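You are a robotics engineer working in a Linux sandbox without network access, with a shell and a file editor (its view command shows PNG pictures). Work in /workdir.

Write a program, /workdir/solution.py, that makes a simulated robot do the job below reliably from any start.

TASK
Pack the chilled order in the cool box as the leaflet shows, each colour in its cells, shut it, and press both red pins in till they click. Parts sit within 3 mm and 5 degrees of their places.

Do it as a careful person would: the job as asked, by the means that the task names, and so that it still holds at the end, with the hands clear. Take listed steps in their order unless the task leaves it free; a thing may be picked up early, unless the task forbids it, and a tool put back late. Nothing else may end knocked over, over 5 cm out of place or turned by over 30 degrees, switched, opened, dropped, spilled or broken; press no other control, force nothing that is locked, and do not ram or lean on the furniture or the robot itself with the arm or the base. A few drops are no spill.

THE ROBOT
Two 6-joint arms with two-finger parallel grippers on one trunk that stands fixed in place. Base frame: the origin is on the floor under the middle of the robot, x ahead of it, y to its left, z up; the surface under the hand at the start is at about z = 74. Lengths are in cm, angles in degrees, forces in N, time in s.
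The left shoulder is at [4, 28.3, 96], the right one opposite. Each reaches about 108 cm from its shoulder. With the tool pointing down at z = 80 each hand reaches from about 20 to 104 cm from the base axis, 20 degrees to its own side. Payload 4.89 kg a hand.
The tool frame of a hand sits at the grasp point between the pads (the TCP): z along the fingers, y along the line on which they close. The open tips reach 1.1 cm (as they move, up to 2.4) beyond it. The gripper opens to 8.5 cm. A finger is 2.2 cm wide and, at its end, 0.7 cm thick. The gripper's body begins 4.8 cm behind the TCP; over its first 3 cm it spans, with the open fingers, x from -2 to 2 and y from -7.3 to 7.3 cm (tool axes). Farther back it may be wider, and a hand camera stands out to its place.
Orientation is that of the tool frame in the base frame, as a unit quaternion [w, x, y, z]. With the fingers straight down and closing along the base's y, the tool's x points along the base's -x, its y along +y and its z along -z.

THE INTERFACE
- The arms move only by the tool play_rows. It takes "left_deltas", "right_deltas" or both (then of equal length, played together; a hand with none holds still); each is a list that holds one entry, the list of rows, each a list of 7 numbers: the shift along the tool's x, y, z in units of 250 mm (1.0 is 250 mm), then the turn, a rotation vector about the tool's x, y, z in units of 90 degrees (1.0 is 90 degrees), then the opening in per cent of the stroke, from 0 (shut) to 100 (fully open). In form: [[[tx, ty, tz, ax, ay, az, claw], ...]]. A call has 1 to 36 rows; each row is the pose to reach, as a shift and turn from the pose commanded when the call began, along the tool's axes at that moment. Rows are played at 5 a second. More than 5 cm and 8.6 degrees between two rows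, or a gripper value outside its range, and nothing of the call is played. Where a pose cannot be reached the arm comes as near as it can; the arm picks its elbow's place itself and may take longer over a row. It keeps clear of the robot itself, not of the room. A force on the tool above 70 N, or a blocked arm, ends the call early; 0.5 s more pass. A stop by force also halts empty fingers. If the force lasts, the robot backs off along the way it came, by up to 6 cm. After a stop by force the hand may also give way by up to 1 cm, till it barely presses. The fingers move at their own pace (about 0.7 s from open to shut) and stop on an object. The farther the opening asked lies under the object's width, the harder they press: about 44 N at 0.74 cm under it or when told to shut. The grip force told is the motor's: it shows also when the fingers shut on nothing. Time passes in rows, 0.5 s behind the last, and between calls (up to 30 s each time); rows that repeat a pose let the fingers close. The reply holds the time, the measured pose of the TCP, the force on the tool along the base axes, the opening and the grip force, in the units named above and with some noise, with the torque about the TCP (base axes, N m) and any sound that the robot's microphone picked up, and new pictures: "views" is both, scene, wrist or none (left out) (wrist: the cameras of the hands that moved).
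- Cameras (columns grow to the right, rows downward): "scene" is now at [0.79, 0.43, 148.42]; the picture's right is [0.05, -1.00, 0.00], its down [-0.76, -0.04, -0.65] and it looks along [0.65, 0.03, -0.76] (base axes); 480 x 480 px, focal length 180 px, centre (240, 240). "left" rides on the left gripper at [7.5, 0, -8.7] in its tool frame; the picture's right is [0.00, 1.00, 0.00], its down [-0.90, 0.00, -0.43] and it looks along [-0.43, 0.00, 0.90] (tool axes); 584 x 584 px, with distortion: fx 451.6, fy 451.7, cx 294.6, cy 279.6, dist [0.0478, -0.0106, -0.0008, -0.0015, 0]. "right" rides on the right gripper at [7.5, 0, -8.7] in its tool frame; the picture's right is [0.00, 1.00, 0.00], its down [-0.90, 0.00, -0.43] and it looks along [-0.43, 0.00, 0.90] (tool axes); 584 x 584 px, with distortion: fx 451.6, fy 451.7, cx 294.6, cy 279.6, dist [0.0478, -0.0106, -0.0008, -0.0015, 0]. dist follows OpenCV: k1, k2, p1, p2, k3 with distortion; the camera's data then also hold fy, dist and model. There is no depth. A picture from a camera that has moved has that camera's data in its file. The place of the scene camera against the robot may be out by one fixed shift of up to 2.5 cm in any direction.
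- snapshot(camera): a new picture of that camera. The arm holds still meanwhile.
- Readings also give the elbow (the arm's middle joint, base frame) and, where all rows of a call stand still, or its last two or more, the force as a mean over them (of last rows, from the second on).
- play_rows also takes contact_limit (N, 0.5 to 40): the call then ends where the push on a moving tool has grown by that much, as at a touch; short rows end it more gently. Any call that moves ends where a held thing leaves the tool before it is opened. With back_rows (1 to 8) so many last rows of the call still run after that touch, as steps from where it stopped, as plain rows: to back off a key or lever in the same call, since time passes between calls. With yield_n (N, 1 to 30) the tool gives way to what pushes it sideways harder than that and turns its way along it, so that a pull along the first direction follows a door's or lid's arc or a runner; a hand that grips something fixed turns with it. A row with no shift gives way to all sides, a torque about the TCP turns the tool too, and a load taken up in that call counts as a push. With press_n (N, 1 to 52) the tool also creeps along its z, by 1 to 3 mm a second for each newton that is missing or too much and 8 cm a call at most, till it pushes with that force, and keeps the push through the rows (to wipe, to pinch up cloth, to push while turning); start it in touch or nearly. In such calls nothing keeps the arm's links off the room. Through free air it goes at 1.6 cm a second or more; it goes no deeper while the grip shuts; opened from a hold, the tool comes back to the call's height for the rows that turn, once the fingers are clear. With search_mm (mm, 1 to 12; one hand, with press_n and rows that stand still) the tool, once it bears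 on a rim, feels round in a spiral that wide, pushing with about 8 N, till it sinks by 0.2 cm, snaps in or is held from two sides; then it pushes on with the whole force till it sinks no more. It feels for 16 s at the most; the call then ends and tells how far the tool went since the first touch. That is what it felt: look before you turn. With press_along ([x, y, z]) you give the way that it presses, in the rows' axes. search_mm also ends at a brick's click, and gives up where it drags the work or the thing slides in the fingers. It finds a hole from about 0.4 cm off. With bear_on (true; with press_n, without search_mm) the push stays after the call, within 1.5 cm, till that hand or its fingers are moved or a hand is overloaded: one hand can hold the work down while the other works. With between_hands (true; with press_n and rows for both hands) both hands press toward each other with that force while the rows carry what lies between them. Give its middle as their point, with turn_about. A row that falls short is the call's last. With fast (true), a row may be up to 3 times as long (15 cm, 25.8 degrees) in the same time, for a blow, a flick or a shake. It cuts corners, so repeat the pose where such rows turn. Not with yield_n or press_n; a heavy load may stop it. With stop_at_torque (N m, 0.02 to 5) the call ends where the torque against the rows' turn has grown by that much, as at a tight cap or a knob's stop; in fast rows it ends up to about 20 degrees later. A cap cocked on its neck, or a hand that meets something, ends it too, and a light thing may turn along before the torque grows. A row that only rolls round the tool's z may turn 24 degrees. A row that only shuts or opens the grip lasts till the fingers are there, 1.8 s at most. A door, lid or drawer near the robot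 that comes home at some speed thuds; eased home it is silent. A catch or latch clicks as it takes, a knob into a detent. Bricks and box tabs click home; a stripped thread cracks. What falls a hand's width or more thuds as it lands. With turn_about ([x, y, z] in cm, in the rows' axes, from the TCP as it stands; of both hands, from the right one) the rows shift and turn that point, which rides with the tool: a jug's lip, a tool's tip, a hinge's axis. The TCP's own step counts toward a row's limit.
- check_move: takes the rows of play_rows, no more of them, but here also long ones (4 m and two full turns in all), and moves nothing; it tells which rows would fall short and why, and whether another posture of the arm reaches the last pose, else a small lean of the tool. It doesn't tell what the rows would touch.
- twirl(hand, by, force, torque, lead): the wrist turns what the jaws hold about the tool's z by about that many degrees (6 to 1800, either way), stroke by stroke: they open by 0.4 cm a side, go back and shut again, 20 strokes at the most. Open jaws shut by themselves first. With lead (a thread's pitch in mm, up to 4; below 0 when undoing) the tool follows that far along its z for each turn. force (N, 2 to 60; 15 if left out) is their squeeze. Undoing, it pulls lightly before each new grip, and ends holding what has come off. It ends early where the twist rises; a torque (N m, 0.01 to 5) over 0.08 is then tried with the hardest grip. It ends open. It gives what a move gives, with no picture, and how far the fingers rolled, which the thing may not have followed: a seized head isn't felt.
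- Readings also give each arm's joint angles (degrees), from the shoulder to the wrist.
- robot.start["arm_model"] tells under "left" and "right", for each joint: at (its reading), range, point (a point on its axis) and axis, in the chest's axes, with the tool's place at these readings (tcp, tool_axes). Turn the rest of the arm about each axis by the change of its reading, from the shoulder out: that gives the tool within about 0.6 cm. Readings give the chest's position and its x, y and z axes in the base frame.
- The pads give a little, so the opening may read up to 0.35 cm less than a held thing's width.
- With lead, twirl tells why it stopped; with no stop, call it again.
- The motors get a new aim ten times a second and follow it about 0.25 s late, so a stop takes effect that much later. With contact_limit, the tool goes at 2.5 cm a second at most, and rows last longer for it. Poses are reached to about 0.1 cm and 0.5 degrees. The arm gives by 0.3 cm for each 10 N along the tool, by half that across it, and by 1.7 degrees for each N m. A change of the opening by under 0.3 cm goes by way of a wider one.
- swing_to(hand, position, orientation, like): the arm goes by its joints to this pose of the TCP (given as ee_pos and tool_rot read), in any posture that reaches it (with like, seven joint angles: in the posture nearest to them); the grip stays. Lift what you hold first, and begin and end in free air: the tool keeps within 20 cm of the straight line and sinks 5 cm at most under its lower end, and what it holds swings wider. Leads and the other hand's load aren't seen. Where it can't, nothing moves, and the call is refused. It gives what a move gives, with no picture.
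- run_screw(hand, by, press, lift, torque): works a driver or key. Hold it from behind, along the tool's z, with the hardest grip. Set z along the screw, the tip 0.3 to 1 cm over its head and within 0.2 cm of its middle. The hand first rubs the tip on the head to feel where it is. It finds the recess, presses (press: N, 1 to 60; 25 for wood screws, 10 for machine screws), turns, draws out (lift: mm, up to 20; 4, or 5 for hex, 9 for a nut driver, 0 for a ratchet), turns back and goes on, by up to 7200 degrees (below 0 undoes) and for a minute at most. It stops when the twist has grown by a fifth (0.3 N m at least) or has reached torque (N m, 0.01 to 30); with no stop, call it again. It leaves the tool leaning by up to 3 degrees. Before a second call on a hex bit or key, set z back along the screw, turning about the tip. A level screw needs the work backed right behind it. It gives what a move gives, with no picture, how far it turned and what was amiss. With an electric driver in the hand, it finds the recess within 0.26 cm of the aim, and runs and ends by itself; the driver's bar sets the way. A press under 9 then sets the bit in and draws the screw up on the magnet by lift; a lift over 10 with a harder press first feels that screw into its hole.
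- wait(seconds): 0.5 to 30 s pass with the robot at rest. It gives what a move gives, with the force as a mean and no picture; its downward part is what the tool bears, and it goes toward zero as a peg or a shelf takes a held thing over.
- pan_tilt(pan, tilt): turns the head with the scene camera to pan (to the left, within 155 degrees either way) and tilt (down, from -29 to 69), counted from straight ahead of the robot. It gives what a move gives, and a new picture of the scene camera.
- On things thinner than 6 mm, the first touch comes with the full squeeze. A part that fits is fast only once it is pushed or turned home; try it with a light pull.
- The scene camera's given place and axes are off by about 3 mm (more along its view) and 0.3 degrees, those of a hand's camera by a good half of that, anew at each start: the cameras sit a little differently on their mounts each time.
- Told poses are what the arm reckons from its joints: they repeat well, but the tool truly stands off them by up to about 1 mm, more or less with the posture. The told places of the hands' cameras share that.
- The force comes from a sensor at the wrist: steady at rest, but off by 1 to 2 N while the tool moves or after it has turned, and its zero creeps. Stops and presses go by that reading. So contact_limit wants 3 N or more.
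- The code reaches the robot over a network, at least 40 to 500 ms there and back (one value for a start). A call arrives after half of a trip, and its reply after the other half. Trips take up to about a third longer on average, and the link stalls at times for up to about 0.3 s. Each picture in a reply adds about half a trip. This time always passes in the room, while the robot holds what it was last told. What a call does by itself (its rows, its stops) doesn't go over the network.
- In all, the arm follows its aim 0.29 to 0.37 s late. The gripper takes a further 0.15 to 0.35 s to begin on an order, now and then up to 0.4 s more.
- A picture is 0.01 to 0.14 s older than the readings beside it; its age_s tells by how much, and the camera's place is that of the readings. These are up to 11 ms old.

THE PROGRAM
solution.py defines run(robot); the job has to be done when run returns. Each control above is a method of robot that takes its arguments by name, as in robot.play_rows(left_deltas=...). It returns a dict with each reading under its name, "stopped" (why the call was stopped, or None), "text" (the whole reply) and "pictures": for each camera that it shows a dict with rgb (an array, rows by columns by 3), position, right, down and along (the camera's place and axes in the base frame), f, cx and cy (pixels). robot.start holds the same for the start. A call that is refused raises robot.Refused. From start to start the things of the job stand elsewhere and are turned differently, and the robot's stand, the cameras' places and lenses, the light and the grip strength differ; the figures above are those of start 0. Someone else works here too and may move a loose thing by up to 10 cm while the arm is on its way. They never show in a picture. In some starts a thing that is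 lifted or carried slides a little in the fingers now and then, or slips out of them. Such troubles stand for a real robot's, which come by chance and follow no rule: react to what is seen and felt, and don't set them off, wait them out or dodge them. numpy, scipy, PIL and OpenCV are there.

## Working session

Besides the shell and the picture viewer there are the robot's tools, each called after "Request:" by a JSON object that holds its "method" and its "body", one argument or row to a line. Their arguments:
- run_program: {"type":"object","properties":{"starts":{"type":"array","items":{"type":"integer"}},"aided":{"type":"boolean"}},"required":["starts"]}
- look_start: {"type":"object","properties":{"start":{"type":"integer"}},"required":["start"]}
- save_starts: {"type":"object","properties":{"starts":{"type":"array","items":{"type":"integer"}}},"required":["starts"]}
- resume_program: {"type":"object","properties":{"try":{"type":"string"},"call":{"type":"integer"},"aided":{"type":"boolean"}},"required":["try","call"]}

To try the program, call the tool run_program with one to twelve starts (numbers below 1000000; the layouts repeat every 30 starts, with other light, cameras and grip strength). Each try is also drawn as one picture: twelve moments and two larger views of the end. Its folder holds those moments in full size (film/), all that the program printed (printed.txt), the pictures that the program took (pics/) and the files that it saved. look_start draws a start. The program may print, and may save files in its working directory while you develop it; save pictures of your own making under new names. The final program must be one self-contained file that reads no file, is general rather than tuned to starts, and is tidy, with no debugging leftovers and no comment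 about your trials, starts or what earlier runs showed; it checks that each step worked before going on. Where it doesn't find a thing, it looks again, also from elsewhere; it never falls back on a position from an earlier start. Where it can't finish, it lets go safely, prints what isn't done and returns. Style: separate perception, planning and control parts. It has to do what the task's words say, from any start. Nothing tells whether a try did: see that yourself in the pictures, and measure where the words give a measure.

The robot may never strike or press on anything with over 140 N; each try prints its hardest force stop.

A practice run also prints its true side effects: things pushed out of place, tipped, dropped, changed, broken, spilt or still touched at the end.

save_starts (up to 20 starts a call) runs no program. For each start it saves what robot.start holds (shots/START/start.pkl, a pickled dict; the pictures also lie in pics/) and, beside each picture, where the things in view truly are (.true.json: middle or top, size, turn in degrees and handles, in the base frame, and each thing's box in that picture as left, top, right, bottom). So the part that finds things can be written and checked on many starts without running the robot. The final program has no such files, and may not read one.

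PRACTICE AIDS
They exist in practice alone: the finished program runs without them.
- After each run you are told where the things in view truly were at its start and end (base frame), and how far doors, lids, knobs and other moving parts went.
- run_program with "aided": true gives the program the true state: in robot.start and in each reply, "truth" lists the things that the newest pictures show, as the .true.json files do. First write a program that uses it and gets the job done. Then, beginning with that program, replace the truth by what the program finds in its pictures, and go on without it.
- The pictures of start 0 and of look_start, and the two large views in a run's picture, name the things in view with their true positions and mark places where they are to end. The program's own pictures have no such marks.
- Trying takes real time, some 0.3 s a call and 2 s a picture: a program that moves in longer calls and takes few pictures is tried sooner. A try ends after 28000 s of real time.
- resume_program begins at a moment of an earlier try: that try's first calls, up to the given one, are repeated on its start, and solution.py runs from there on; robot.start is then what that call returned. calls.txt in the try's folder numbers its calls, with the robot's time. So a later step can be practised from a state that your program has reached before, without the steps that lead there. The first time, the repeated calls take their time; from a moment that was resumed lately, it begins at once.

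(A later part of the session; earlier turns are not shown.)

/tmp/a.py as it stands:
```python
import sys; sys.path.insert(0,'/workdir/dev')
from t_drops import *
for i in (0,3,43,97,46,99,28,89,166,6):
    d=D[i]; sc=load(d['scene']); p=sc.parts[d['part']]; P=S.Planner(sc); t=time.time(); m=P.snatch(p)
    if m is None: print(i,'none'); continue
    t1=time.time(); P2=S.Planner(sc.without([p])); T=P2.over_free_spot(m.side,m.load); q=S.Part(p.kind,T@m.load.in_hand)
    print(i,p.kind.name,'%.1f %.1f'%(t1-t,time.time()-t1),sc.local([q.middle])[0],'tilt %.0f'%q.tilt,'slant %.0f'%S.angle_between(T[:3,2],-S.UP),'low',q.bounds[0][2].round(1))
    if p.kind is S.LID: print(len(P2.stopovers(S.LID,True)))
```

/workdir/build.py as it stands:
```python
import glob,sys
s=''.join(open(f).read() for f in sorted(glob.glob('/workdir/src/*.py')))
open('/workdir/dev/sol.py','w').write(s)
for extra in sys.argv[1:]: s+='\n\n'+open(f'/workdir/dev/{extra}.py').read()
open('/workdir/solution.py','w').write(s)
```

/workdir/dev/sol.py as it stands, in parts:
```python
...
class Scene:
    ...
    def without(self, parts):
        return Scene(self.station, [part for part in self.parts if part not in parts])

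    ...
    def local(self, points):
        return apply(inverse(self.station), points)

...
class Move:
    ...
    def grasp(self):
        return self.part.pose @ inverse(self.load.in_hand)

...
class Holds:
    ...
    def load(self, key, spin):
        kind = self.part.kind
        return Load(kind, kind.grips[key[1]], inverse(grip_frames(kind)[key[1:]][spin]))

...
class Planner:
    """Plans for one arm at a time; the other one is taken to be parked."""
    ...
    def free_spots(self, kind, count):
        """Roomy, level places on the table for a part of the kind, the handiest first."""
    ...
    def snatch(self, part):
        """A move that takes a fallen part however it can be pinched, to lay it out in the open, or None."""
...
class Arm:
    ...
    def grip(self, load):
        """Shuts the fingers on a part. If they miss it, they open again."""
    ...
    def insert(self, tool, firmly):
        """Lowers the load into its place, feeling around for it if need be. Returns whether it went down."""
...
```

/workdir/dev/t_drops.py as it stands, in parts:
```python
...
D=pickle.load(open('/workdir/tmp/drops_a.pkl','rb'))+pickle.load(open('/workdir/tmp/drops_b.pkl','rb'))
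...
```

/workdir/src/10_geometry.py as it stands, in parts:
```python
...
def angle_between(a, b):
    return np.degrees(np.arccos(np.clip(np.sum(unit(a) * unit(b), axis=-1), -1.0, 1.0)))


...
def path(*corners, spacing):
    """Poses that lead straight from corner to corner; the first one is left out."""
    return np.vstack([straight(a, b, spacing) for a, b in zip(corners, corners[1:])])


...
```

```bash
cd /workdir && sed -n 331,600p src/40_planning.py
```

```text
    def transit_bodies(self, without=None):
        return self.scene.obstacles(without) + self.scene.bodies([CLUTTER])

    def route(self, side, start, end, opening, other, load=None):
        """Tool poses that lead from one posture to another above everything on the table."""
        bodies = self.transit_bodies()
        nodes = [start, end]
        for joints in (start, end):
            nodes += list(arm_joints(side, lifted(side, arm_frames(side, joints)[3], [-4.0, 5.0, 12.0, 20.0])))
        nodes += [np.array([pan, 10.0, 85.0, 95.0, 90.0, roll])
                  for pan in {start[0], end[0], 15.0} for roll in {start[5], end[5]}]

        def gap(postures):
            return clearance(side, postures, opening, bodies, load, other).min()

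        for margin in np.minimum((1.2, 0.3), gap(np.array([start, end])) - 0.2):
            queue, settled = [(0, (0,))], set()
            while queue:
                queue.sort()
                rows, way = queue.pop(0)
                if way[-1] in settled or len(way) > 1 and gap(sweep(side, nodes[way[-2]], nodes[way[-1]])) < margin:
                    continue
                if way[-1] == 1:
                    return arm_frames(side, np.vstack([sweep(side, nodes[a], nodes[b]) for a, b in zip(way, way[1:])]))[3]
                settled.add(way[-1])
                queue += [(rows + 1 + len(sweep(side, nodes[way[-1]], nodes[k])), way + (k,))
                          for k in range(len(nodes)) if k not in settled]
        raise Trouble(f"the {side} arm has no free way")

    def opening(self, side, tool, grip, part, lengthwise=False):
        """How far to open the fingers around a part: wide where there is room for it."""
        wide = grip.span + WIDE_PLAY
        roomy = (not self.scene.at_box(part.pose) and self.way_out(side, tool, wide, None, part, lengthwise)
                 and self.gaps(side, tool[None], wide, self.scene.obstacles(part))[0] > 0.1)
        return wide if roomy else grip.span + CLOSE_PLAY

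    def way_out(self, side, tool, opening, load=None, without=None, lengthwise=False):
        """The two corners of the way from a low pose up to where the hand can travel freely, or None."""
        if load is None:
            corner = standoff(tool, lengthwise)
        else:
            corner = moved(tool, upright_rise(self.scene, load.kind, tool @ load.in_hand) * UP)
        tops = lifted(side, corner, np.arange(0.0, 20.0))
        free = np.flatnonzero(self.gaps(side, tops, opening, self.transit_bodies(without), load) > 1.0)
        if not len(free):
            return None
        bodies = self.scene.obstacles(without)
        if min(self.gaps(side, straight(tool, corner, 0.7), opening, bodies).min(),
               self.gaps(side, straight(corner, tops[free[0]], 1.0), opening, bodies, load).min()) < 0.05:
            return None
        return corner, tops[free[0]]

    def viewpoint(self, side, target, distance, like, avoid=()):
        """A tool pose whose camera sees the target from that distance, turned as nearly as may be like a given one.

        Lines of sight to avoid may be listed. Returns None if there is no such pose."""
        headings, leans, extra = np.array(list(product(range(-180, 180, 10), range(-20, 51, 10), (-3, 0, 5)))).T
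        tools = turn("z", headings) @ turn("y", -leans) @ POINTING_DOWN
        sight = (tools @ CAMERA_MOUNT)[:, :3, :3] @ (0.0, -np.sin(np.radians(8)), np.cos(np.radians(8)))
        eyes = target - (distance + extra)[:, None] * sight
        tools[:, :3, 3] = eyes - tools[:, :3, :3] @ CAMERA_MOUNT[:3, 3]
        cost = np.degrees(Rotation.from_matrix(like[:3, :3].T @ tools[:, :3, :3]).magnitude()) / 30
        cost += np.abs(leans) / 25 + np.abs(extra) / 4 + strain(arm_joints(side, tools)) / 2
        for line in avoid:
            cost += np.maximum(0.0, 35.0 - angle_between(sight, line)) / 4
        order = np.argsort(cost)[:np.isfinite(cost).sum()]
        screens = [body for body in self.scene.obstacles() if body.distance(np.array([target]))[0] > 0.5]
        for batch in np.array_split(order, len(order) // 20 + 1):
            for k, gap in zip(batch, self.gaps(side, tools[batch], STROKE, self.transit_bodies())):
                if gap > 1.5 and not any(body.hides(np.array([target]), eyes[k])[0] for body in screens):
                    return tools[k]
        return None

    def free_spots(self, kind, count):
        """Roomy, level places on the table for a part of the kind, the handiest first."""
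        scene, radius = self.scene, min(kind.shape.radius, 12.0)
        spots = scene.spread((TABLE_X[0] + 9, 0.0), (-45.0, 45.0), 77.5, 30)
        room = np.min([body.distance(spots, far=25.0) for body in scene.obstacles()
                       if body.shape not in (TABLE, BOARD)], axis=0) - radius
        cost = np.maximum(0.0, 5.0 - room) / 2 + np.abs(spots[:, 1] + 8.0) / 25 + np.abs(spots[:, 0] - 58.0) / 15
        cost[(room < 1.0) | (np.abs(scene.off_board(spots)) < radius)] = np.inf
        chosen = []
        while len(chosen) < count and np.isfinite(cost.min()):
            chosen.append(spots[np.argmin(cost)])
            cost[np.linalg.norm(spots - chosen[-1], axis=1) < 12.0] = np.inf
        return chosen

    def stopovers(self, kind, standing):
        """The ways, standing or lying, in which a part may be set down to be taken anew."""
        scene = self.scene
        if standing and kind in SOCKETS:
            parts = [Part(kind, scene.station @ pose) for pose in SOCKETS[kind]]
            return [part for part in parts if all(other.gap(part) > 0.3 for other in scene.parts)]
        yaws = range(0, 360, 45) if not standing else [0] if kind.is_round else range(0, 180, 45)
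        poses = [kind.resting(rest, *spot[:2], yaw, scene.surface(spot))
                 for spot in self.free_spots(kind, 5 if standing else 3)
                 for rest in kind.rests if (rest is UPRIGHT) == standing for yaw in yaws]
        return [Part(kind, pose) for pose in poses
                if all(body.distance(apply(pose, kind.shape.skin) + 0.3 * UP).min() > 0.1 for body in scene.obstacles())]

    def meeting(self, side, load):
        """A pose in the air at which the other hand can take over a load by its first grip, and that hand's load."""
        kind, other, bodies = load.kind, opposite(side), self.transit_bodies()
        x, y, z, yaw, roll, spin = np.array(list(product(
            (45, 55, 65), (-12, 0, 12), (105, 115), range(0, 360, 20), range(-90, 91, 15), kind.grips[0].spins))).T
        poses = turn("z", yaw) @ turn("x", roll)
        poses[:, :3, 3] = np.transpose([x, y, z])
        holds = grip_frames(kind)[0, np.searchsorted(LEANS, 0), np.searchsorted(SPINS, spin)]
        giver = arm_joints(side, (poses @ inverse(load.in_hand))[:, None] @ [np.eye(4), shift(z=-GIVER_BACK)])
        taker = arm_joints(other, (poses @ holds)[:, None] @ [np.eye(4), shift(z=-TAKER_BACK)])
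        cost = strain(giver).sum(axis=1) + strain(taker).sum(axis=1) + np.abs(np.abs(roll) - 45) / 45 + (y * y) / 300
        wide = load.grip.width + WIDE_PLAY
        for k in np.argsort(cost)[:min(np.isfinite(cost).sum(), 300)]:
            if min(clearance(side, giver[k], wide, bodies, load, arm_balls(other, taker[k, 0], TAKER_OPENING)).min(),
                   clearance(other, taker[k], TAKER_OPENING, bodies, None, arm_balls(side, giver[k, 0], wide)).min(),
                   clearance(other, taker[k, 1:], TAKER_OPENING, [], None, arm_balls(side, giver[k, 0]))[0]) > 0.6:
                return poses[k], Load(kind, kind.grips[0], inverse(holds[k]))
        return None

    def hand_over(self, sources):
        """A move that lifts a fallen strip by its edges and holds it out to the other hand, or None."""
        for holds in sources:
            for side, load in islice(holds.choices(), 8):
                meeting = self.meeting(side, load)
                if meeting:
                    return Move(holds.part, side, load, meeting[0], taken_over=meeting[1])
        return None

    def onward_move(self, parts):
        """The move that best brings one of the parts toward an empty place, if need be by way of stopovers, or None."""
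        kind = parts[0].kind
        sources = [Holds(self, part) for part in parts]
        places = [Holds(self, Part(kind, pose), number) for number, pose in self.scene.open_places(kind).items()]
        move, cost = cheapest_chain(sources, [], places)
        stopovers = []
        for moves, standing in ((2, True), (4, False)):
            if cost > moves * MOVE_COST + 2:
                stopovers += [Holds(self, part) for part in self.stopovers(kind, standing)]
                move, cost = cheapest_chain(sources, stopovers, places)
        return self.hand_over(sources) if move is None and kind in STRIPS else move

    def snatch(self, part):
        """A move that takes a fallen part however it can be pinched, to lay it out in the open, or None."""
        options = list(pinches(part))
        tools, bodies = np.array([tool for tool, _, _ in options]), self.scene.obstacles(part)
        openings = np.array([np.ceil(5 * (grip.span + CLOSE_PLAY)) / 5 for _, grip, _ in options])
        costs = np.tile([cost for _, _, cost in options], (len(SIDES), 1))
        for cost, side in zip(costs, SIDES):
            cost += strain(arm_joints(side, tools))
            cost += sum(2.0 * (np.abs(tools - tool).max(axis=(1, 2)) < 0.6) for tool in self.spoilt)
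        order = np.argsort(costs, axis=None)[:np.isfinite(costs).sum()]
        for batch in np.array_split(order, len(order) // 400 + 1):
            hands, picks = np.unravel_index(batch, costs.shape)
            gaps = np.zeros(len(batch))
            for hand, opening in set(zip(hands, openings[picks])):
                alike = (hands == hand) & (openings[picks] == opening)
                gaps[alike] = self.gaps(list(SIDES)[hand], tools[picks[alike]], opening, bodies + [part])
            for k in np.argsort(costs[hands, picks] + 4 * np.maximum(0.0, 0.4 - gaps)):
                side, (tool, grip, _) = list(SIDES)[hands[k]], options[picks[k]]
                load = Load(part.kind, grip, inverse(tool) @ part.pose)
                for lengthwise in (False, True) if gaps[k] > 0.05 else ():
                    way = self.way_out(side, tool, grip.span + CLOSE_PLAY, None, part, lengthwise)
                    if way:
                        passing = self.gaps(side, path(tool, *way, spacing=0.7), grip.width, bodies, load)
                        if passing.min() > min(passing[0], 0.0) - 0.6:
                            return Move(part, side, load, None, lengthwise=lengthwise)
        return None

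    def shove(self, part):
        """A move that slides a fallen part toward the open with shut fingers, or None."""
        bodies, options = self.scene.obstacles(part), []
        for offset, base in sorted(slides(self.scene, part), key=lambda slide: slide[1])[:14]:
            tools, costs = strokes(part, unit(offset))
            costs += base + sum(np.abs(tools - tool)[:, :3, 3].max(axis=1) < 2.0 for tool in self.spoilt)
            for side in SIDES:
                free = self.gaps(side, tools, 0.0, bodies + [part]) > 0.05
                free[free] = self.gaps(side, moved(tools[free], offset), 0.0, bodies) > 0.05
                options += [(cost + strain(arm_joints(side, tool)), side, tool, offset)
                            for cost, tool in zip(costs[free], tools[free])]
        for _, side, tool, offset in sorted(options, key=lambda option: option[0]):
            if (self.gaps(side, straight(tool, moved(tool, offset), 0.7), 0.0, bodies).min() > 0.05
                    and all(self.way_out(side, pose, 0.0, None, part) for pose in (tool, moved(tool, offset)))):
                return Move(part, side, Load(part.kind, None, inverse(tool) @ part.pose), moved(part.pose, offset))
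        return None

    def clearing_move(self, parts):
        """A move that takes away a loose neighbour which keeps the hands from the parts, or None."""
        def apart(other):
            return min(other.distance(part.middle[None], far=30.0)[0] for part in parts)

        neighbours = sorted((other for other in self.scene.parts
                             if not other.packed and other not in parts and apart(other) < 14.0), key=apart)
        if not neighbours or Planner(self.scene.without(neighbours)).onward_move(parts) is None:
            return None
        for count, other in enumerate(neighbours, 1):
            if Planner(self.scene.without(neighbours[:count])).onward_move(parts):
                for standing in (True, False):
                    away = [Holds(self, spot) for spot in self.stopovers(other.kind, standing) if apart(spot) > 15.0]
                    move = cheapest_chain([Holds(self, other)], [], away)[0] if away else None
                    if move:
                        return move
        return None

    def next_move(self, kind, setbacks=0):
        """The next move for a kind of part. One that is at the box but not in its place comes first.

        After setbacks with a fallen part, the rougher ways of getting at it take their turn."""
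        parts = self.scene.loose(kind)
        if not parts:
            raise Trouble(f"the {kind.name} is not to be found")
        parts = [part for part in parts if self.scene.at_box(part.pose)] or parts
        fallen = [part for part in parts if part.is_fallen]
        ways = [(self.onward_move, parts), (self.clearing_move, parts), *product((self.snatch, self.shove), parts)]
        if setbacks > 2 and fallen == parts:
            ways[:0] = product([(self.shove,), (), (), (self.snatch,)][setbacks % 4], fallen)
        for way, subject in ways:
            move = way(subject)
            if move:
                return move
        raise Trouble(f"no hand can get at the {kind.name}")

    def move_aside(self, side, load):
        """A move that sets a held part down out of the way, standing if it can be."""
        for standing in (True, False):
            parts = [Part(load.kind, spot.pose @ turn("z", spin)) for spot in self.stopovers(load.kind, standing)
                     for spin in (SPINS if load.kind.is_round else (0, 180))]
            tools = np.array([part.pose @ inverse(load.in_hand) for part in parts]).reshape(-1, 4, 4)
            cost = angle_between(tools[:, :3, 2], -UP) / 35 + strain(arm_joints(side, tools))
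            cost[~(self.gaps(side, tools, load.grip.width + CLOSE_PLAY, self.scene.obstacles()) > 0.05)] = np.inf
            cost[np.abs(tools[:, 2, 1]) > 0.5] = np.inf
            for k in np.argsort(cost)[:np.isfinite(cost).sum()]:
                if self.way_out(side, tools[k], load.grip.width + CLOSE_PLAY, load):
                    return Move(parts[k], side, load, parts[k].pose)
        raise Trouble(f"there is no place to set the {load.kind.name} down")

    def over_free_spot(self, side, load):
        """A pose from which the hand can lower its load onto a free spot, turned so that it comes to lie flat."""
        opening, bodies = load.grip.span + WIDE_PLAY, self.scene.obstacles()
        tools = np.vstack([turn("z", SPINS) @ turn("x", roll) @ turn("y", lean) @ POINTING_DOWN
                           for roll, lean in product((-20, 0, 20), range(-60, 61, 10))])
        balls = np.vstack([hand_balls(round(opening, 1)), np.pad(load.skin, ((0, 0), (0, 1)))])
        lowest = np.min(apply(tools, balls[:, :3])[..., 2] - balls[:, 3], axis=1)
        middles = apply(tools @ load.in_hand, [load.kind.shape.middle])[:, 0]
        for spot in self.free_spots(load.kind, 5):
            tools[:, :3, 3] = np.c_[spot[:2] - middles[:, :2], self.scene.surface(spot) + 0.3 - lowest]
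            cost = middles[:, 2] - lowest + angle_between(tools[:, :3, 2], -UP) / 250 + strain(arm_joints(side, tools)) / 2
            for k in np.argsort(cost)[:np.isfinite(cost).sum()]:
                way = straight(tools[k], moved(tools[k], 16.0 * UP), 1.0)
                if self.gaps(side, np.array([tools[k], *way]), opening, bodies, load).min() > 0.1:
                    return way[-1]
        raise Trouble("the table has no free spot")

    def press_pose(self, pin):
        """The hand, and its pose, whose shut fingers best rest on a pin's head."""
        tools = moved(pin.pose, (PIN.shape.high[2] + fingertip(0.0)) * UP) @ turn("z", SPINS) @ POINTING_DOWN
        choices = []
        for side in SIDES:
            gaps = self.gaps(side, moved(tools, -PIN_TRAVEL * UP), 0.0, self.scene.obstacles(pin))
            choices += [(strain(arm_joints(side, tool)) - gap, side, tool) for gap, tool in zip(gaps, tools) if gap > 0.3]
        for _, side, tool in sorted(choices, key=lambda choice: choice[0]):
            if self.way_out(side, tool, 0.0, None, pin):
                return side, tool
        raise Trouble("no hand can get at a pin")
```

```bash
cd /workdir && cat src/50_control.py
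```

```text
# ======================================================================================
# Control: one arm with its gripper and camera
# ======================================================================================

MOST_ROWS = 36
TOUCH, FIRM = 5.0, 11.0             # pushes that end a descent and that seat a part
LEVELLING, CLICK_PUSH = 14.0, 38.0  # pushes that square a strip in the fingers and that press a pin home
STUCK = 20.0                        # the pull at which a fallen part counts as caught
SEATED = 0.6                        # how much higher than reckoned a part may rest and yet be down


class Arm:
    """Moves one arm and keeps its latest readings."""

    def __init__(self, robot, side):
        self.robot, self.side = robot, side
        self.opening = STROKE   # as asked for
        self.load = None
        self.camera = Camera()
        self.read(robot.start)

    @property
    def spread(self):
        """How far apart the fingers are, or soon will be."""
        return self.opening if self.load is None else self.load.grip.width

    def read(self, reply):
        w, x, y, z = reply[f"{self.side}_tool_rot"]
        self.tool = shift(*reply[f"{self.side}_ee_pos"])
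        self.tool[:3, :3] = Rotation.from_quat([x, y, z, w]).as_matrix()
        self.joints = np.delete(reply[f"{self.side}_joint angles"], 2)
        self.force = np.array(reply[f"{self.side}_contact_force"])
        self.width = reply[f"{self.side}_grip_width"]
        self.reply = reply

    def play(self, poses, look=False, **options):
        """Plays the tool poses as rows. Returns whether a touch that was asked for ended them."""
        batches = np.array_split(poses, -(-len(poses) // MOST_ROWS))
        for batch in batches:
            steps = [step_of(inverse(self.tool) @ pose) for pose in batch]
            rows = [[*map(float, step[:3] / 25), *map(float, step[3:] / (np.pi / 2)), 100 * self.opening / STROKE]
                    for step in steps]
            if look and batch is batches[-1]:
                options["views"] = "wrist"
            try:
                self.read(self.robot.play_rows(**{f"{self.side}_deltas": [rows]}, **options))
            except self.robot.Refused as refusal:
                raise Trouble(f"the {self.side} arm refused to move: {refusal}")
            if self.load is not None and self.width < self.load.grip.width / 2:
                name, self.load = self.load.kind.name, None
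                raise Trouble(f"the {name} slipped out of the fingers")
            stopped = self.reply["stopped"]
            if stopped and ("as much as was asked" in stopped or "search_mm" in options):
                return True
            if stopped:
                raise Trouble(f"the {self.side} arm stopped: {stopped}")
        return False

    def follow(self, poses, look=False, **options):
        """Plays poses that lead through free air."""
        if self.play([*poses, *[poses[-1]] * (1 + look)], look, **options):
            raise Trouble(f"the {self.side} hand met something in its way")
        if np.linalg.norm(self.tool[:3, 3] - poses[-1][:3, 3]) > 1.0:
            raise Trouble(f"the {self.side} arm fell short")

    def glide(self, *corners, spacing=2.0, **options):
        """Goes straight from corner to corner."""
        self.follow(path(self.tool, *corners, spacing=spacing), **options)

    def approach(self, *corners, look=False):
        """Glides in among things, ready to stop at a touch."""
        self.glide(*corners, spacing=1.0, look=look, contact_limit=FIRM)

    def feel(self, start, end, spacing, limit=TOUCH):
        """Goes slowly along a line. Returns whether the tool touched something on the way."""
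        return self.play([*straight(self.tool, start), *straight(start, end, spacing)], contact_limit=limit)

    def sink(self, height, limit, spacing=0.25):
        """Goes straight down toward a height. Returns whether the tool touched something on the way."""
        return self.feel(self.tool, at_height(self.tool, height), spacing, limit)

    def set_fingers(self, opening):
        self.opening = opening
        self.play([self.tool] * 3)

    def grip(self, load):
        """Shuts the fingers on a part. If they miss it, they open again."""
        opening = self.opening
        self.set_fingers(0.0)
        if not max(load.grip.width - 0.6, load.grip.width / 2) < self.width < load.grip.span + 0.3:
            self.set_fingers(opening)
            raise Trouble(f"the fingers did not close on the {load.kind.name}")
        self.load = load

    def release(self, opening):
        self.load = None
        self.set_fingers(opening)

    def back_off(self, distance):
        self.glide(self.tool @ shift(z=-distance))

    def view(self):
        """The picture that came with the last move, or else a new one."""
        pictures = self.reply.pop("pictures", None) or {}
        if self.side not in pictures:
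            pictures = self.robot.snapshot(camera=self.side)["pictures"]
        return View(pictures[self.side], self.camera, self.tool, self.width)

    def push(self, height):
        """Presses straight down toward a height and lets up again. Returns how low the tool got and what was heard."""
        self.sink(height, CLICK_PUSH, 0.15)
        lowest, heard = self.tool[2, 3], self.reply.get("heard") or ""
        self.play(straight(self.tool, moved(self.tool, STANDOFF * UP), 1.0))
        return lowest, heard

    def sweep(self, offset, bearing):
        """Goes sideways as far as nothing resists firmly, bearing lightly on what is under the fingertips if asked to."""
        start = moved(self.tool, -0.12 * bearing * UP)
        self.play(straight(start, moved(start, offset), 0.5), contact_limit=FIRM)

    def insert(self, tool, firmly):
        """Lowers the load into its place, feeling around for it if need be. Returns whether it went down."""
        height = tool[2, 3]
        self.feel(at_height(tool, self.tool[2, 3]), at_height(tool, height - 0.9), 0.25)
        if self.tool[2, 3] > height + SEATED:
            self.sink(height - 0.9, FIRM)
        if self.tool[2, 3] > height + SEATED:
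            self.play([self.tool] * 3, press_n=FIRM, search_mm=3.0, press_along=(-UP @ self.tool[:3, :3]).tolist())
        elif firmly:
            self.sink(self.tool[2, 3] - 0.8, FIRM)
        return abs(self.tool[2, 3] - height) < SEATED

    def thread(self, tool, offset):
        """Works a strip into its place. Returns whether it went down.

        It is first pressed onto the ledge at the offset, which squares it in the fingers and tells its height."""
        in_hand, beside = self.load.in_hand, moved(tool, offset)
        self.approach(moved(beside, 1.5 * UP))
        self.sink(beside[2, 3] - 1.5, LEVELLING, 0.15)
        higher = self.tool[2, 3] - beside[2, 3] - 0.05
        if abs(higher) > 1.0:
            return False
        home, mouth = tool[2, 3] + higher, moved(tool, (offset[2] + higher) * UP)
        way = mouth @ in_hand @ threading(self.load.kind.shape.high[0]) @ inverse(in_hand)
        self.glide(moved(self.tool, 1.2 * UP), moved(way[0], 0.6 * UP))
        self.play(way)
        if self.force[2] > LEVELLING or self.sink(mouth[2, 3] - 1.8, TOUCH, 0.15):
            return False
        self.sink(home - 0.9, FIRM)
        if self.tool[2, 3] > home + SEATED:     # it has caught where the strips cross
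            self.play(self.tool @ in_hand @ swaying(0.2, 0.4) @ inverse(in_hand))
            self.sink(home - 0.9, FIRM)
        return abs(self.tool[2, 3] - home) < SEATED
```

```bash
cd /workdir && cat src/60_job.py
```

```text
# ======================================================================================
# The job
# ======================================================================================

# Looks as (point in the station frame, distance, heading of the hand).
BOX_LOOKS = {"left": [((0, 0, 82), 28, heading) for heading in (0, -70, -140, 70)],
             "right": [((0, -5, 82), 28, heading) for heading in (30, 100, 160, -40)]}
TABLE_LOOKS = {"left": [((x, y, BOARD_Z), 42, heading) for x, y, heading in (
                   (-27, 8, 0), (-24, 36, 0), (-4, 32, 0), (-10, 28, -80), (-28, 14, -80))],
               "right": [((x, y, BOARD_Z), 42, heading) for x, y, heading in (
                   (-4, -42, -80), (12, -36, -10), (-4, -46, -20), (-26, -42, -10), (-28, -14, 0), (-8, -26, 0),
                   (4, -32, 80), (-20, -28, 80))]}
WIDE_LOOKS = {side: [((x, s * y, BOARD_Z), 42, 0) for x, y in (
                  (-36, 8), (-36, 28), (-36, 48), (-14, 48), (10, 48), (10, 28), (-14, 28), (-14, 8))]
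              for side, s in SIDES.items()}
MOST_MOVES, MOST_SETBACKS = 90, 16              # in all, and in a row without a part getting packed


def find_station(robot):
    """The station's rough pose as the head's camera sees it, or None."""
    picture = robot.start["pictures"]["scene"]
    for pan, tilt in ((0, 45), (-20, 40), (20, 40), (0, 30)):
        station, share = locate_station(View(picture, Camera()))
        if share > 0.5:
            return station
        picture = robot.pan_tilt(pan=pan, tilt=tilt)["pictures"]["scene"]
    return None


class Packer:
    """Does the job, step by step."""

    def __init__(self, robot, station):
        self.arms = {side: Arm(robot, side) for side in SIDES}
        self.scene = Scene(station)
        self.planner = Planner(self.scene)
        self.headings = cycle((40, -40, 90, -90, 0))    # each search of the table is turned differently
        self.pressed = []

    # ---- getting about

    def go(self, arm, joints, look=False):
        other = self.arms[opposite(arm.side)]
        way = self.planner.route(arm.side, arm.joints, joints, arm.spread, arm_balls(other.side, other.joints), arm.load)
        arm.follow(way, look)

    def park(self, arm):
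        if np.abs(arm.joints - PARKED[arm.side]).max() > 3.0:
            arm.opening = STROKE if arm.load is None else arm.opening
            self.go(arm, PARKED[arm.side])

    def travel(self, arm, tool):
        """Takes the hand to a pose above the things on the table and returns the view from there."""
        self.park(self.arms[opposite(arm.side)])
        self.go(arm, arm_joints(arm.side, tool), look=True)
        return arm.view()

    def way_out(self, arm, tool, opening, load=None, without=None, lengthwise=False):
        way = self.planner.way_out(arm.side, tool, opening, load, without, lengthwise)
        if way is None:
            raise Trouble(f"the {arm.side} hand has no room")
        return way

    def withdraw(self, arm, extra=0):
        """Raises the hand from wherever it is until it can travel freely, and by so many cm more."""
        poses = lifted(arm.side, arm.tool, np.arange(0.0, 30.0))
        gaps = self.planner.gaps(arm.side, poses, arm.spread, self.planner.transit_bodies(), arm.load)
        free = np.flatnonzero(gaps > 1.0)
        if len(free) and len(rest := poses[1:free[0] + 1 + extra]):
            arm.follow(rest)

    # ---- looking

    def look(self, arm, point, distance, like, avoid=()):
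        """A list with a view of the point, which is empty if the hand cannot get one."""
        tool = self.planner.viewpoint(arm.side, point, distance, like, avoid)
        arm.opening = STROKE
        return [] if tool is None else [self.travel(arm, tool)]

    def looks(self, arm, listed, turned=0):
        return [view for point, distance, heading in listed for view in self.look(
            arm, apply(self.scene.station, [point])[0], distance, turn("z", heading + turned) @ POINTING_DOWN)]

    def find_box(self, arm):
        for heading in (0, -40, 40, 0):
            for view in self.looks(arm, [((-3, 0, 82), 34, heading)]):
                self.scene.station, confirmed = locate_box(view, self.scene.station)
                if confirmed > 0.85:
                    return
        raise Trouble("the cool box is not to be made out")

    def calibrate(self, arm):
        views = []
        for turned in (0, 30, -30):
            views += self.looks(arm, BOX_LOOKS[arm.side], turned)
            if len(views) > 2:
                station, confirmed = calibrate(views, self.scene.station)
                if confirmed > 0.8:
                    return station, views
        raise Trouble(f"the {arm.side} hand's camera does not agree with itself")

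    def survey(self, views):
        """Brings the parts up to date from the views, and looks all over the table as long as any are missing."""
        update_parts(self.scene, views)
        for _ in range(2):
            turned = next(self.headings)
            for side in ("right", "left"):
                if any(self.scene.missing(kind) for kind, _ in LEAFLET):
                    views = views + self.looks(self.arms[side], WIDE_LOOKS[side], turned)
                    update_parts(self.scene, views)

    def look_around(self, point):
        """Looks anew at the things around a point, from three sides."""
        views = []
        for arm in sorted([*self.arms.values()] * 3, key=lambda arm: np.linalg.norm(arm.tool[:2, 3] - point[:2])):
            if len(views) < 3:
                views += self.look(arm, point, 38, arm.tool, [point - view.eye for view in views])
        update_station(self.scene, views)
        self.survey(views)
        note_seated(self.scene, views)

    # ---- handling

    def aim_at(self, part, views):
        """Measures the part anew. It is trouble if it is not where the plan has it."""
        pose = measure_part(self.scene, part, views)
        if pose is None:
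            self.scene.parts.remove(part)
            raise Trouble(f"the {part.kind.name} is not where it was")
        change, part.pose = part.displacement(pose), pose
        if change > 0.7:
            raise Trouble(f"the {part.kind.name} has moved")

    def reach_for(self, move):
        """Brings the fingers to just short of a part, measuring it on the way. Returns the corners of the way back."""
        arm, part = self.arms[move.side], move.part
        _, top = self.way_out(arm, move.grasp, arm.opening, None, part, move.lengthwise)
        views = [self.travel(arm, top)]
        self.aim_at(part, views)
        arm.approach(standoff(move.grasp, move.lengthwise), look=True)
        self.aim_at(part, views + [arm.view()])
        return standoff(move.grasp, move.lengthwise), top

    def pick(self, move):
        arm, part, load = self.arms[move.side], move.part, move.load
        opening = arm.opening = self.planner.opening(arm.side, move.grasp, load.grip, part, move.lengthwise)
        corner, top = self.reach_for(move)
        way = (corner, top) if move.target is None else self.way_out(arm, move.grasp, load.grip.width, load, part)
        if load.grip.depth < 0.2:       # so shallow a grip needs the fingertips right on the ground
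            arm.feel(corner, moved(move.grasp, -0.4 * UP), 0.2)
        else:
            arm.feel(corner, move.grasp, 0.5)
        if arm.tool[2, 3] > move.grasp[2, 3] + 0.3:
            arm.glide(corner)
            raise Trouble(f"the fingers met something on the way to the {part.kind.name}")
        arm.grip(load)
        self.scene.parts.remove(part)
        if not part.is_fallen:
            arm.glide(*way, spacing=1.2)
        elif arm.play(path(arm.tool, *way, spacing=1.0), contact_limit=STUCK):
            arm.release(opening)
            raise Trouble(f"the {part.kind.name} is caught")

    def shove(self, move):
        """Slides a part with shut fingers."""
        arm, offset = self.arms[move.side], move.target[:3, 3] - move.part.pose[:3, 3]
        arm.opening = 0.0
        corner, _ = self.reach_for(move)
        on_top = move.part.distance(apply(move.grasp, [(0.0, 0.0, fingertip(0.0))]) - 0.5 * UP)[0] < 0.3
        arm.sweep(offset, arm.feel(corner, moved(move.grasp, -0.4 * on_top * UP), 0.2))
        self.scene.parts.remove(move.part)
        arm.glide(standoff(arm.tool))

    def hand_over(self, move):
        """Passes the load to the other hand."""
        giver, taker, taken = self.arms[move.side], self.arms[opposite(move.side)], move.taken_over
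        views = [self.travel(giver, move.delivery)]
        taker.opening = TAKER_OPENING
        self.go(taker, arm_joints(taker.side, move.target @ inverse(taken.in_hand) @ shift(z=-TAKER_BACK)), look=True)
        start = taker.tool
        pose = measure_offered(views + [taker.view()], Part(taken.kind, giver.tool @ move.load.in_hand))
        grasp = pose @ inverse(taken.in_hand)
        try:
            taker.approach(grasp @ shift(z=-STANDOFF))
            if taker.feel(taker.tool, grasp, 0.5):
                raise Trouble(f"the fingers met something on the way to the {taken.kind.name}")
            taker.grip(taken)
            giver.release(move.load.grip.width + WIDE_PLAY)
            giver.back_off(GIVER_BACK)
        finally:
            taker.glide(start)

    def hover(self, move):
        """Carries the load to just over its target. Returns the tool's pose at the target, and the one to leave by."""
        arm, scene, load = self.arms[move.side], self.scene, self.arms[move.side].load
        _, top = self.way_out(arm, move.target @ inverse(load.in_hand), arm.spread, load)
        view = self.travel(arm, top)
        in_hand = measure_load(view, load.kind, load.grip, load.in_hand, move.part.tilt)
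        if in_hand is not None:
            arm.load = load = Load(load.kind, load.grip, in_hand)
        elif move.place is not None:
            raise Trouble(f"the {load.kind.name} has turned in the fingers")
        tool = move.target @ inverse(load.in_hand)
        landmark = scene.landmark(load.kind, move.target)
        if landmark is not None:
            tool = measure_landmark(scene, view, landmark, Body(load.kind.shape, arm.tool @ load.in_hand)) @ tool
        corner = moved(tool, upright_rise(scene, load.kind, move.target) * UP)
        arm.approach(at_height(corner, max(corner[2, 3], top[2, 3] - 1.0)), corner)
        return tool, top

    def lower(self, move, tool):
        """Lowers the load from over its target. Returns whether it went down."""
        arm, kind = self.arms[move.side], move.part.kind
        if self.scene.landmark(kind, move.target) is None:
            arm.sink(tool[2, 3] - 2.0, TOUCH)
            return True
        if kind in STRIPS and move.place is not None:
            return arm.thread(tool, ledge(self.scene, arm.side, kind, move.target))
        return arm.insert(tool, firmly=kind in (*STRIPS, LID))

    def place(self, move):
        """Puts the load down at its target and checks that a packed part sits right."""
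        arm, part = self.arms[move.side], Part(move.part.kind, move.target)
        for _ in range(3):
            tool, top = self.hover(move)
            if self.lower(move, tool):
                break
            self.withdraw(arm)
        else:
            raise Trouble(f"the {part.kind.name} did not go down into its place")
        arm.release(self.planner.opening(arm.side, arm.tool, move.load.grip, part))
        self.scene.parts.append(part)
        arm.glide(standoff(arm.tool), top, look=move.place is not None)
        if move.place is not None and not is_seated(self.scene, part, [arm.view()]):
            raise Trouble(f"the {part.kind.name} does not sit right")
        part.place = move.place

    def let_go(self, arm):
        """Lowers the load, however it hangs, until it touches, on a free spot if there is a way to one."""
        with suppress(Trouble):
            self.withdraw(arm, extra=4)
            self.travel(arm, self.planner.over_free_spot(arm.side, arm.load))
        if arm.load is not None:
            arm.sink(TABLE_Z, TOUCH, 0.5)
            arm.release(arm.load.grip.span + WIDE_PLAY)
        self.withdraw(arm)

    def free_hand(self, arm):
        """Raises the hand; what it holds is set down out of the way."""
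        self.withdraw(arm)
        with suppress(Trouble):
            if arm.load is not None:
                self.place(self.planner.move_aside(arm.side, arm.load))
        if arm.load is not None:
            self.let_go(arm)

    def carry_out(self, move):
        arm = self.arms[move.side]
        if move.load.grip is None:
            self.shove(move)
            raise Trouble(f"the {move.part.kind.name} had to be slid into the open")
        self.pick(move)
        if move.target is None:
            self.let_go(arm)
            raise Trouble(f"the {move.part.kind.name} had to be laid out anew")
        if move.taken_over is None:
            self.place(move)
        else:
            self.hand_over(move)
            self.place(self.planner.move_aside(opposite(move.side), move.taken_over))

    def recover(self, point):
        """Frees the hands after a setback and looks at what has become of the things around a point."""
        for arm in sorted(self.arms.values(), key=lambda arm: arm.load is None):
            self.free_hand(arm)
        self.look_around(np.r_[point[:2], BOARD_Z])

    def press(self, pin):
        """Presses a pin home with shut fingers."""
        side, tool = self.planner.press_pose(pin)
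        arm, home = self.arms[side], tool[2, 3] - PIN_TRAVEL
        arm.opening = 0.0
        _, top = self.way_out(arm, tool, 0.0, None, pin)
        self.travel(arm, top)
        for beyond in (0.8, 1.3):
            arm.approach(moved(tool, UP))
            lowest, heard = arm.push(home - beyond)
            if "snap" in heard or "click" in heard:
                break
        arm.glide(top)
        if abs(lowest - home) > 0.25:
            raise Trouble("a pin did not click home")
        pin.pose = moved(pin.pose, -PIN_TRAVEL * UP)
        self.pressed.append(pin)

    # ---- the steps of the job

    def prepare(self):
        """Finds the box, tunes both hands' cameras on it and finds all the parts."""
        left, right = self.arms.values()
        self.park(right)
        self.find_box(left)
        stations, views = [], []
        for arm in (left, right):
            station, box_views = self.calibrate(arm)
            stations.append(station)
            views += box_views + self.looks(arm, TABLE_LOOKS[arm.side])
        self.scene.station = twist(np.mean([step_of(station) for station in stations], axis=0))
        self.survey(views)

    def pack(self):
        """Brings the parts into their places in the leaflet's order."""
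        setbacks, trouble_spot = 0, None
        for _ in range(MOST_MOVES):
            move = None
            try:
                if trouble_spot is not None:
                    self.recover(trouble_spot)
                    trouble_spot = None
                if self.scene.next_kind() is None:
                    return
                move = self.planner.next_move(self.scene.next_kind(), setbacks)
                self.carry_out(move)
                setbacks *= move.place is None
            except Trouble as trouble:
                setbacks += 1
                if setbacks == MOST_SETBACKS:
                    raise
                print(f"Looking again, as {trouble}.")
                if trouble_spot is None:
                    trouble_spot = self.take_note(move, repeated=setbacks > 1)
        raise Trouble("the parts keep getting out of place")

    def take_note(self, move, repeated):
        """Draws the lesson from a move that failed, or from there being none. Returns where to look."""
        if move is None:
            doubtful = self.scene.loose(self.scene.next_kind())[:1]
            self.scene.parts = self.scene.without(doubtful).parts
            return doubtful[0].middle if doubtful else self.scene.station[:3, 3]
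        if repeated:
            self.planner.spoilt += [move.grasp, move.delivery]
        return self.arms[move.side].tool[:3, 3]

    def press_pins(self):
        for pin in [part for part in self.scene.parts if part.kind is PIN]:
            self.press(pin)

    def finish(self):
        """Leaves both hands empty and clear of everything."""
        for step, arm in product((self.free_hand, self.park), self.arms.values()):
            with suppress(Trouble):
                step(arm)

    def undone(self):
        steps = [f"{len(self.scene.open_places(kind))} x {kind.name} to put in place"
                 for kind, _ in LEAFLET if self.scene.open_places(kind)]
        return steps + [f"{len(PIN_HOLDERS) - len(self.pressed)} x pin to press"]


def run(robot):
    station = find_station(robot)
    if station is None:
        print("Nothing is done, as the cool box is not to be seen.")
        return
    packer = Packer(robot, station)
    try:
        packer.prepare()
        packer.pack()
        packer.press_pins()
        print("The order is packed, the lid is on and both pins are home.")
    except Trouble as trouble:
        print(f"Giving up, as {trouble}. Not done: {', '.join(packer.undone())}.")
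    packer.finish()
```

```bash
cd /workdir && cat dev/drop.py dev/d_strips.py dev/d_rest.py dev/hook.py dev/env.sh && cat dev/t_drops.py | head -80
```

```text
# ---- dev only: let chosen parts fall, to practise the recovery
_rng=None; _plan=None; _due=[None]
def _setup(s):
    global _rng,_plan
    _rng=np.random.default_rng(int(abs(s.scene.station[0,3]*1000+s.scene.station[1,3]*77))+_SEED)
    _plan={k:list(_PLAN.get(k.name.split()[0],[])) for k,_ in LEAFLET}
def _fall(arm,W,name):
    _log('DROP',name,_L.packer.scene.local([(W[-1]@arm.load.in_hand)[:3,3]])[0]); w=arm.load.grip.width; _due[0]=None
    if len(W)>1: arm.play(W[:-1])
    arm.load=None; arm.opening=min(w+1.5,8.5); arm.play([W[-1]]*4); raise Trouble('it was let fall')
_pick0=Packer.pick
def _pick1(s,m):
    k=m.part.kind; n=sum(p.packed for p in s.scene.parts if p.kind is k); arm=s.arms[m.side]; _due[0]=None
    due=[x for x in _plan[k] if x[0]==n]
    if not due or m.place is None: return _pick0(s,m)
    if due[0][1]=='carry': _pick0(s,m); _plan[k].remove(due[0]); _due[0]=k; return
    g=arm.glide
    def glide(*c,**kw):
        if arm.load is None: return g(*c,**kw)
        _plan[k].remove(due[0]); W=path(arm.tool,*c,spacing=1.2); _fall(arm,W[:max(2,int(np.sum(W[:,2,3]<arm.tool[2,3]+_rng.uniform(6,12))))],k.name)
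    arm.glide=glide
    try: _pick0(s,m)
    finally: del arm.glide
Packer.pick=_pick1
_go0=Packer.go
def _go1(s,arm,joints,look=False):
    if arm.load is None or _due[0] is None: return _go0(s,arm,joints,look)
    o=s.arms[opposite(arm.side)]; W=s.planner.route(arm.side,arm.joints,joints,arm.spread,arm_balls(o.side,o.joints),arm.load)
    W=path(arm.tool,*W,spacing=1.0); _fall(arm,W[:max(1,int(len(W)*_rng.uniform(.08,1)))],arm.load.kind.name)
Packer.go=_go1
_pack0=Packer.pack; MOST_MOVES=200; MOST_SETBACKS=10
def _skip(s,k):
    L=s.scene.loose(k); num=list(s.scene.open_places(k))[0]
    if not L: L=[Part(k,shift(0,0,-50))]; s.scene.parts+=L
    L[-1].place=num
def _pack1(s):
    _setup(s)
    for k,P in LEAFLET:
        for _ in range(len(P)-1-max([x[0] for x in _plan[k]],default=-1)): _skip(s,k)
        done=sum(p.packed for p in s.scene.parts if p.kind is k); _plan[k]=[(a+done,b) for a,b in _plan[k]]
    for i in range(4):
        try: _pack0(s); break
        except Trouble as e:
            k=s.scene.next_kind(); _log('GIVEUP',k.name,e); print('GIVEUP',k.name,e)
            for a in s.arms.values(): s.free_hand(a)
            _skip(s,k)
    if not _PLAN.get('pin'): raise Trouble('practice over')
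Packer.pack=_pack1
_SEED=1; _PLAN={k:[(0,'carry'),(0,'lift'),(1,'carry'),(1,'carry')] for k in ('brown','yellow')}
_SEED=1; _PLAN={'ice':[(0,'carry'),(1,'carry'),(1,'lift')],'kale':[(0,'carry')],'temperature':[(0,'carry')],'carrot':[(0,'carry')],'lid':[(0,'carry'),(0,'carry')],'pin':[(0,'carry'),(0,'lift'),(1,'carry')]}
# ---- dev logging
import pickle as _pk, time as _t, traceback as _tb, sys as _sys
np.set_printoptions(precision=2,suppress=True,linewidth=200)
class _L:
    calls=0; t=0; f=None; recs=[]; packer=None; depth=0; states={}
def _log(*a):
    if _L.f is None: _L.f=open('log.txt','w')
    print('[%d %.0f]'%(_L.calls,_L.t),*a,file=_L.f,flush=True)
class _R:
    def __init__(s,r): s._r=r; s.start=r.start; s.Refused=r.Refused
    def __getattr__(s,n):
        f=getattr(s._r,n)
        def g(**k):
            _L.calls+=1; r=f(**k); _L.t=r.get('t',_L.t) or _L.t
            for p in (r.get('pictures') or {}).values(): p['call']=_L.calls
            if r.get('truth') is not None and r.get('pictures'): _L.recs.append(dict(tag='truth',call=_L.calls,truth=r['truth']))
            extra=[l for l in r.get('text','').split('\n') if l and not l.startswith(('t:','left','right','chest','head','stopped'))]
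            if extra and not getattr(_L,'keys',0): _L.keys=1; _log({a:b for a,b in r.items() if not a.startswith(('left','right','chest','head','text','pictures','truth'))})
            if n=='play_rows':
                side='left' if 'left_deltas' in k else 'right'; o={a:b for a,b in k.items() if 'deltas' not in a and a!='views'}
                if o or r['stopped'] or extra:
                    _log('   .',side[0],len(k[side+'_deltas'][0]),o,np.array(r[side+'_ee_pos']),'F',np.array(r[side+'_contact_force']),'M',np.array(r[side+'_ft_torque']),'w',r[side+'_grip_width'],r[side+'_grasp_force'],
                         (r['stopped'] or '').replace('the force on the tool changed by as much as was asked; the commanded pose now lies on the row\'s line, as far along as the tool got','TOUCH'),*extra)
            return r
        return g
def _d(a,b):
    s=step_of(inverse(a)@b); return 'd(%.2f %.2f %.2f|%.1f %.1f %.1f)'%(*s[:3],*np.degrees(s[3:]))
def _state():
    p=_L.packer
    return dict(station=p.scene.station,parts=[(q.kind.name,q.pose,q.place) for q in p.scene.parts],
        arms={s:dict(correction=a.camera.correction,cast=a.camera.cast,opening=a.opening,
                     load=a.load and (a.load.kind.name,(*a.load.kind.grips,a.load.grip).index(a.load.grip)%len(a.load.kind.grips),a.load.in_hand)) for s,a in p.arms.items()})
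_vi=View.__init__
def _vinit(s,picture,camera,tool=None,opening=STROKE):
    _vi(s,picture,camera,tool,opening); s.call=picture.get('call',0)
    if tool is not None:
        side=next(k for k,a in _L.packer.arms.items() if a.camera is camera)
        _L.recs.append(dict(tag='view',call=s.call,side=side,tool=tool,opening=opening,state=_state(),by=[f.name for f in _tb.extract_stack()[-7:-1]]))
View.__init__=_vinit
_fe=fit_edges
def fit_edges(views,body,*a,**k):
    pose,q=_fe(views,body,*a,**k); by=_sys._getframe(1).f_code.co_name
    if by.startswith(('measure','is_','update_st')) and by!='measure_load':
        P=k.get('pivot'); P=shift(*body.middle) if P is None else P
        _log('  ',by,'q%.2f'%q,_d(P,pose@inverse(body.pose)@P))
    return pose,q
def _wrap(cls,name,fmt=None):
    f=getattr(cls,name)
    def g(s,*a,**k):
        if fmt: _log(name,fmt(s,*a,**k))
        try: return f(s,*a,**k)
        except Trouble as e:
            if not hasattr(e,'logged'): e.logged=1; _log('TROUBLE',name,e)
            raise
    setattr(cls,name,g)
def _mv(s,m):
    U=m.delivery; g=m.load.grip
    if m.target is None or g is None: return f"{m.part.kind.name} {m.side} at{s.scene.local([m.part.middle])[0]} tilt{m.part.tilt:.0f} slant{angle_between(m.grasp[:3,2],-UP):.0f} roll{np.degrees(np.arcsin(m.grasp[2,1])):.0f} "+(f"SNATCH w{g.width:.1f}+{g.skew:.1f} d{g.depth} {m.lengthwise}" if g else f"SHOVE {U[:3,3]-m.grasp[:3,3]}")
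    return f"{m.part.kind.name} {m.side} at{s.scene.local([m.part.middle])[0]} tilt{m.part.tilt:.0f} grip{m.part.kind.grips.index(m.load.grip)} slant{angle_between(m.grasp[:3,2],-UP):.0f}/{angle_between(U[:3,2],-UP):.0f} -> {m.place} {s.scene.local([m.target[:3,3]])[0]}"
def _pick(s,m):
    _L.recs.append(dict(tag='pick',call=_L.calls,state=_state())); return _mv(s,m)
_wrap(Packer,'pick',_pick); _wrap(Packer,'shove',_pick); _wrap(Packer,'place',lambda s,m:'w%.2f'%s.arms[m.side].width); _wrap(Packer,'recover',lambda s,m:s.scene.local([m])[0]); _wrap(Packer,'hand_over',lambda s,m:m.target[:3,3]); _wrap(Packer,'let_go',lambda s,m:''); _wrap(Planner,'next_move'); _wrap(Planner,'move_aside'); _wrap(Arm,'thread',lambda s,t,o:'to %s %s'%(t[:3,3],o)); _wrap(Packer,'press',lambda s,k:k.pose[:3,3]); _wrap(Packer,'prepare')
_ml=measure_load
def measure_load(view,kind,grip,in_hand,turned):
    r=_ml(view,kind,grip,in_hand,turned)
    if r is None: _log('   load NONE')
    else: A,B=view.tool@in_hand,view.tool@r; _log('   load foot',B[:3,3]-A[:3,3],'angle %.1f'%np.degrees(np.linalg.norm(step_of(inverse(A)@B)[3:])))
    return r
_wrap(Arm,'insert',lambda s,t,firmly:'to %s from %s'%(t[:3,3],s.tool[:3,3]))
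_up=update_parts
def update_parts(scene,views,*a,**k):
    t=_t.process_time(); old=list(scene.parts); _up(scene,views,*a,**k)
    _log('update',len(views),'views %.1fs'%(_t.process_time()-t),'missing',[kd.name for kd,_ in LEAFLET if scene.missing(kd)],
         'gone',[(p.kind.name,scene.local([p.middle])[0]) for p in old if p not in scene.parts],'new',[(p.kind.name,scene.local([p.middle])[0],round(p.tilt)) for p in scene.parts if p not in old and old])
_pi=Packer.__init__
def _pinit(s,*a):
    _L.packer=s; _pi(s,*a)
Packer.__init__=_pinit
_run=run
def run(robot):
    try: _run(_R(robot))
    except Exception: _log(_tb.format_exc()); print(_tb.format_exc()[-600:])
    _log('END'); _pk.dump(_L.recs,open('recs.pkl','wb'))
export OMP_NUM_THREADS=1 OPENBLAS_NUM_THREADS=1
from phys import *; import time
D=pickle.load(open('/workdir/tmp/drops_a.pkl','rb'))+pickle.load(open('/workdir/tmp/drops_b.pkl','rb'))
def where(sc,p):
    x,y,z=sc.local([p.middle])[0]
    if z<70: return 'floor'
    if p.kind in S.SOCKETS and p.tilt<8 and sc.landmark(p.kind,p.pose) is not None and not sc.at_box(p.pose): return 'socket'
    w='box' if abs(x)<8.33 and abs(y)<11.6 else 'out'
    return w+('-askew' if p.is_askew else '-up' if p.tilt<5 else '-down' if p.tilt>175 else '-lie')
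if __name__=='__main__':
    out={}
    for i in range(int(sys.argv[1]),len(D),2):
        d=D[i]; sc=load(d['scene']); p=sc.parts[d['part']]; w=where(sc,p); t=time.time()
        ok=w=='socket' or w!='floor' and S.Planner(sc).onward_move([p]) is not None
        out[i]=(d['kind'],d['phase'],w,ok,time.time()-t); pickle.dump(out,open(f'/workdir/tmp/old{sys.argv[1]}.pkl','wb'))
```

```bash
cd /workdir && . dev/env.sh && cat > /tmp/b.py <<'E'
import sys; sys.path.insert(0,'/workdir/dev')
from t_drops import *
np.set_printoptions(precision=2,suppress=True,linewidth=200)
d=D[97]; sc=load(d['scene']); p=sc.parts[d['part']]; P=S.Planner(sc); m=P.snatch(p)
print(p.kind.name,sc.local([p.middle]),p.tilt,m.side,m.load.grip.width,m.load.grip.skew,m.load.grip.depth,S.angle_between(m.grasp[:3,2],-S.UP))
print(m.load.in_hand)
P2=S.Planner(sc.without([p])); sp=P2.free_spots(p.kind,5); print(sc.local(sp) if sp else sp)
print([(q.kind.name,sc.local([q.middle])[0]) for q in sc.parts if not q.packed])
E
python3 /tmp/b.py
```

```text
lid [[-5.13 17.2  84.68]] 24.051821860886914 left 2.3400000000000105 0.0 1.0 3.5576388433173283
[[-0.   -0.91  0.4  -1.26]
 [-1.    0.   -0.    0.  ]
 [-0.   -0.4  -0.91  8.89]
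 [ 0.    0.    0.    1.  ]]
[]
[('lid', array([-5.13, 17.2 , 84.68])), ('pin', array([ -8.97, -24.25,  77.2 ])), ('pin', array([ -4.18, -26.55,  77.2 ]))]
```

```bash
cd /workdir && . dev/env.sh && sed -i 's/min(kind.shape.radius, 12.0)/min(kind.shape.radius, 9.0)/' src/40_planning.py && python3 build.py hook d_strips drop && python3 /tmp/b.py && time python3 /tmp/a.py
```

```text
lid [[-5.13 17.2  84.68]] 24.051821860886914 left 2.3400000000000105 0.0 1.0 3.5576388433173283
[[-0.   -0.91  0.4  -1.26]
 [-1.    0.   -0.    0.  ]
 [-0.   -0.4  -0.91  8.89]
 [ 0.    0.    0.    1.  ]]
[[-10.95  29.48  77.5 ]
 [-32.86  -4.66  77.5 ]
 [-32.86 -17.07  77.5 ]
 [-32.86   7.76  77.5 ]
 [-32.86 -29.48  77.5 ]]
[('lid', array([-5.13, 17.2 , 84.68])), ('pin', array([ -8.97, -24.25,  77.2 ])), ('pin', array([ -4.18, -26.55,  77.2 ]))]
0 brown strip 0.4 0.0 [-36.96 -38.79  92.33] tilt 39 slant 20 low 90.3
3 brown strip 1.0 0.0 [-36.96 -38.79  92.64] tilt 24 slant 20 low 90.3
43 lid 0.2 0.0 [-34.22 -20.17  94.3 ] tilt 2 slant 0 low 90.3
8
97 lid 0.2 0.0 [-10.95  29.48  96.02] tilt 4 slant 20 low 91.5
8
46 pin 0.2 0.0 [-27.38 -20.17  91.28] tilt 90 slant 0 low 90.3
99 pin 0.5 0.1 [-10.95  20.17  92.82] tilt 100 slant 40 low 91.5
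28 ice block 0.2 0.0 [-34.22 -20.17  91.39] tilt 91 slant 10 low 90.3
89 kale juice 0.3 0.0 [-34.22  -4.66  92.15] tilt 94 slant 10 low 90.3
166 yellow strip 0.3 0.0 [-39.7   -4.66  92.82] tilt 20 slant 22 low 90.3
6 brown strip 0.3 0.2 [-36.96 -38.79  93.14] tilt 36 slant 44 low 90.2
real	0m4.643s
user	0m4.517s
sys	0m0.126s
```

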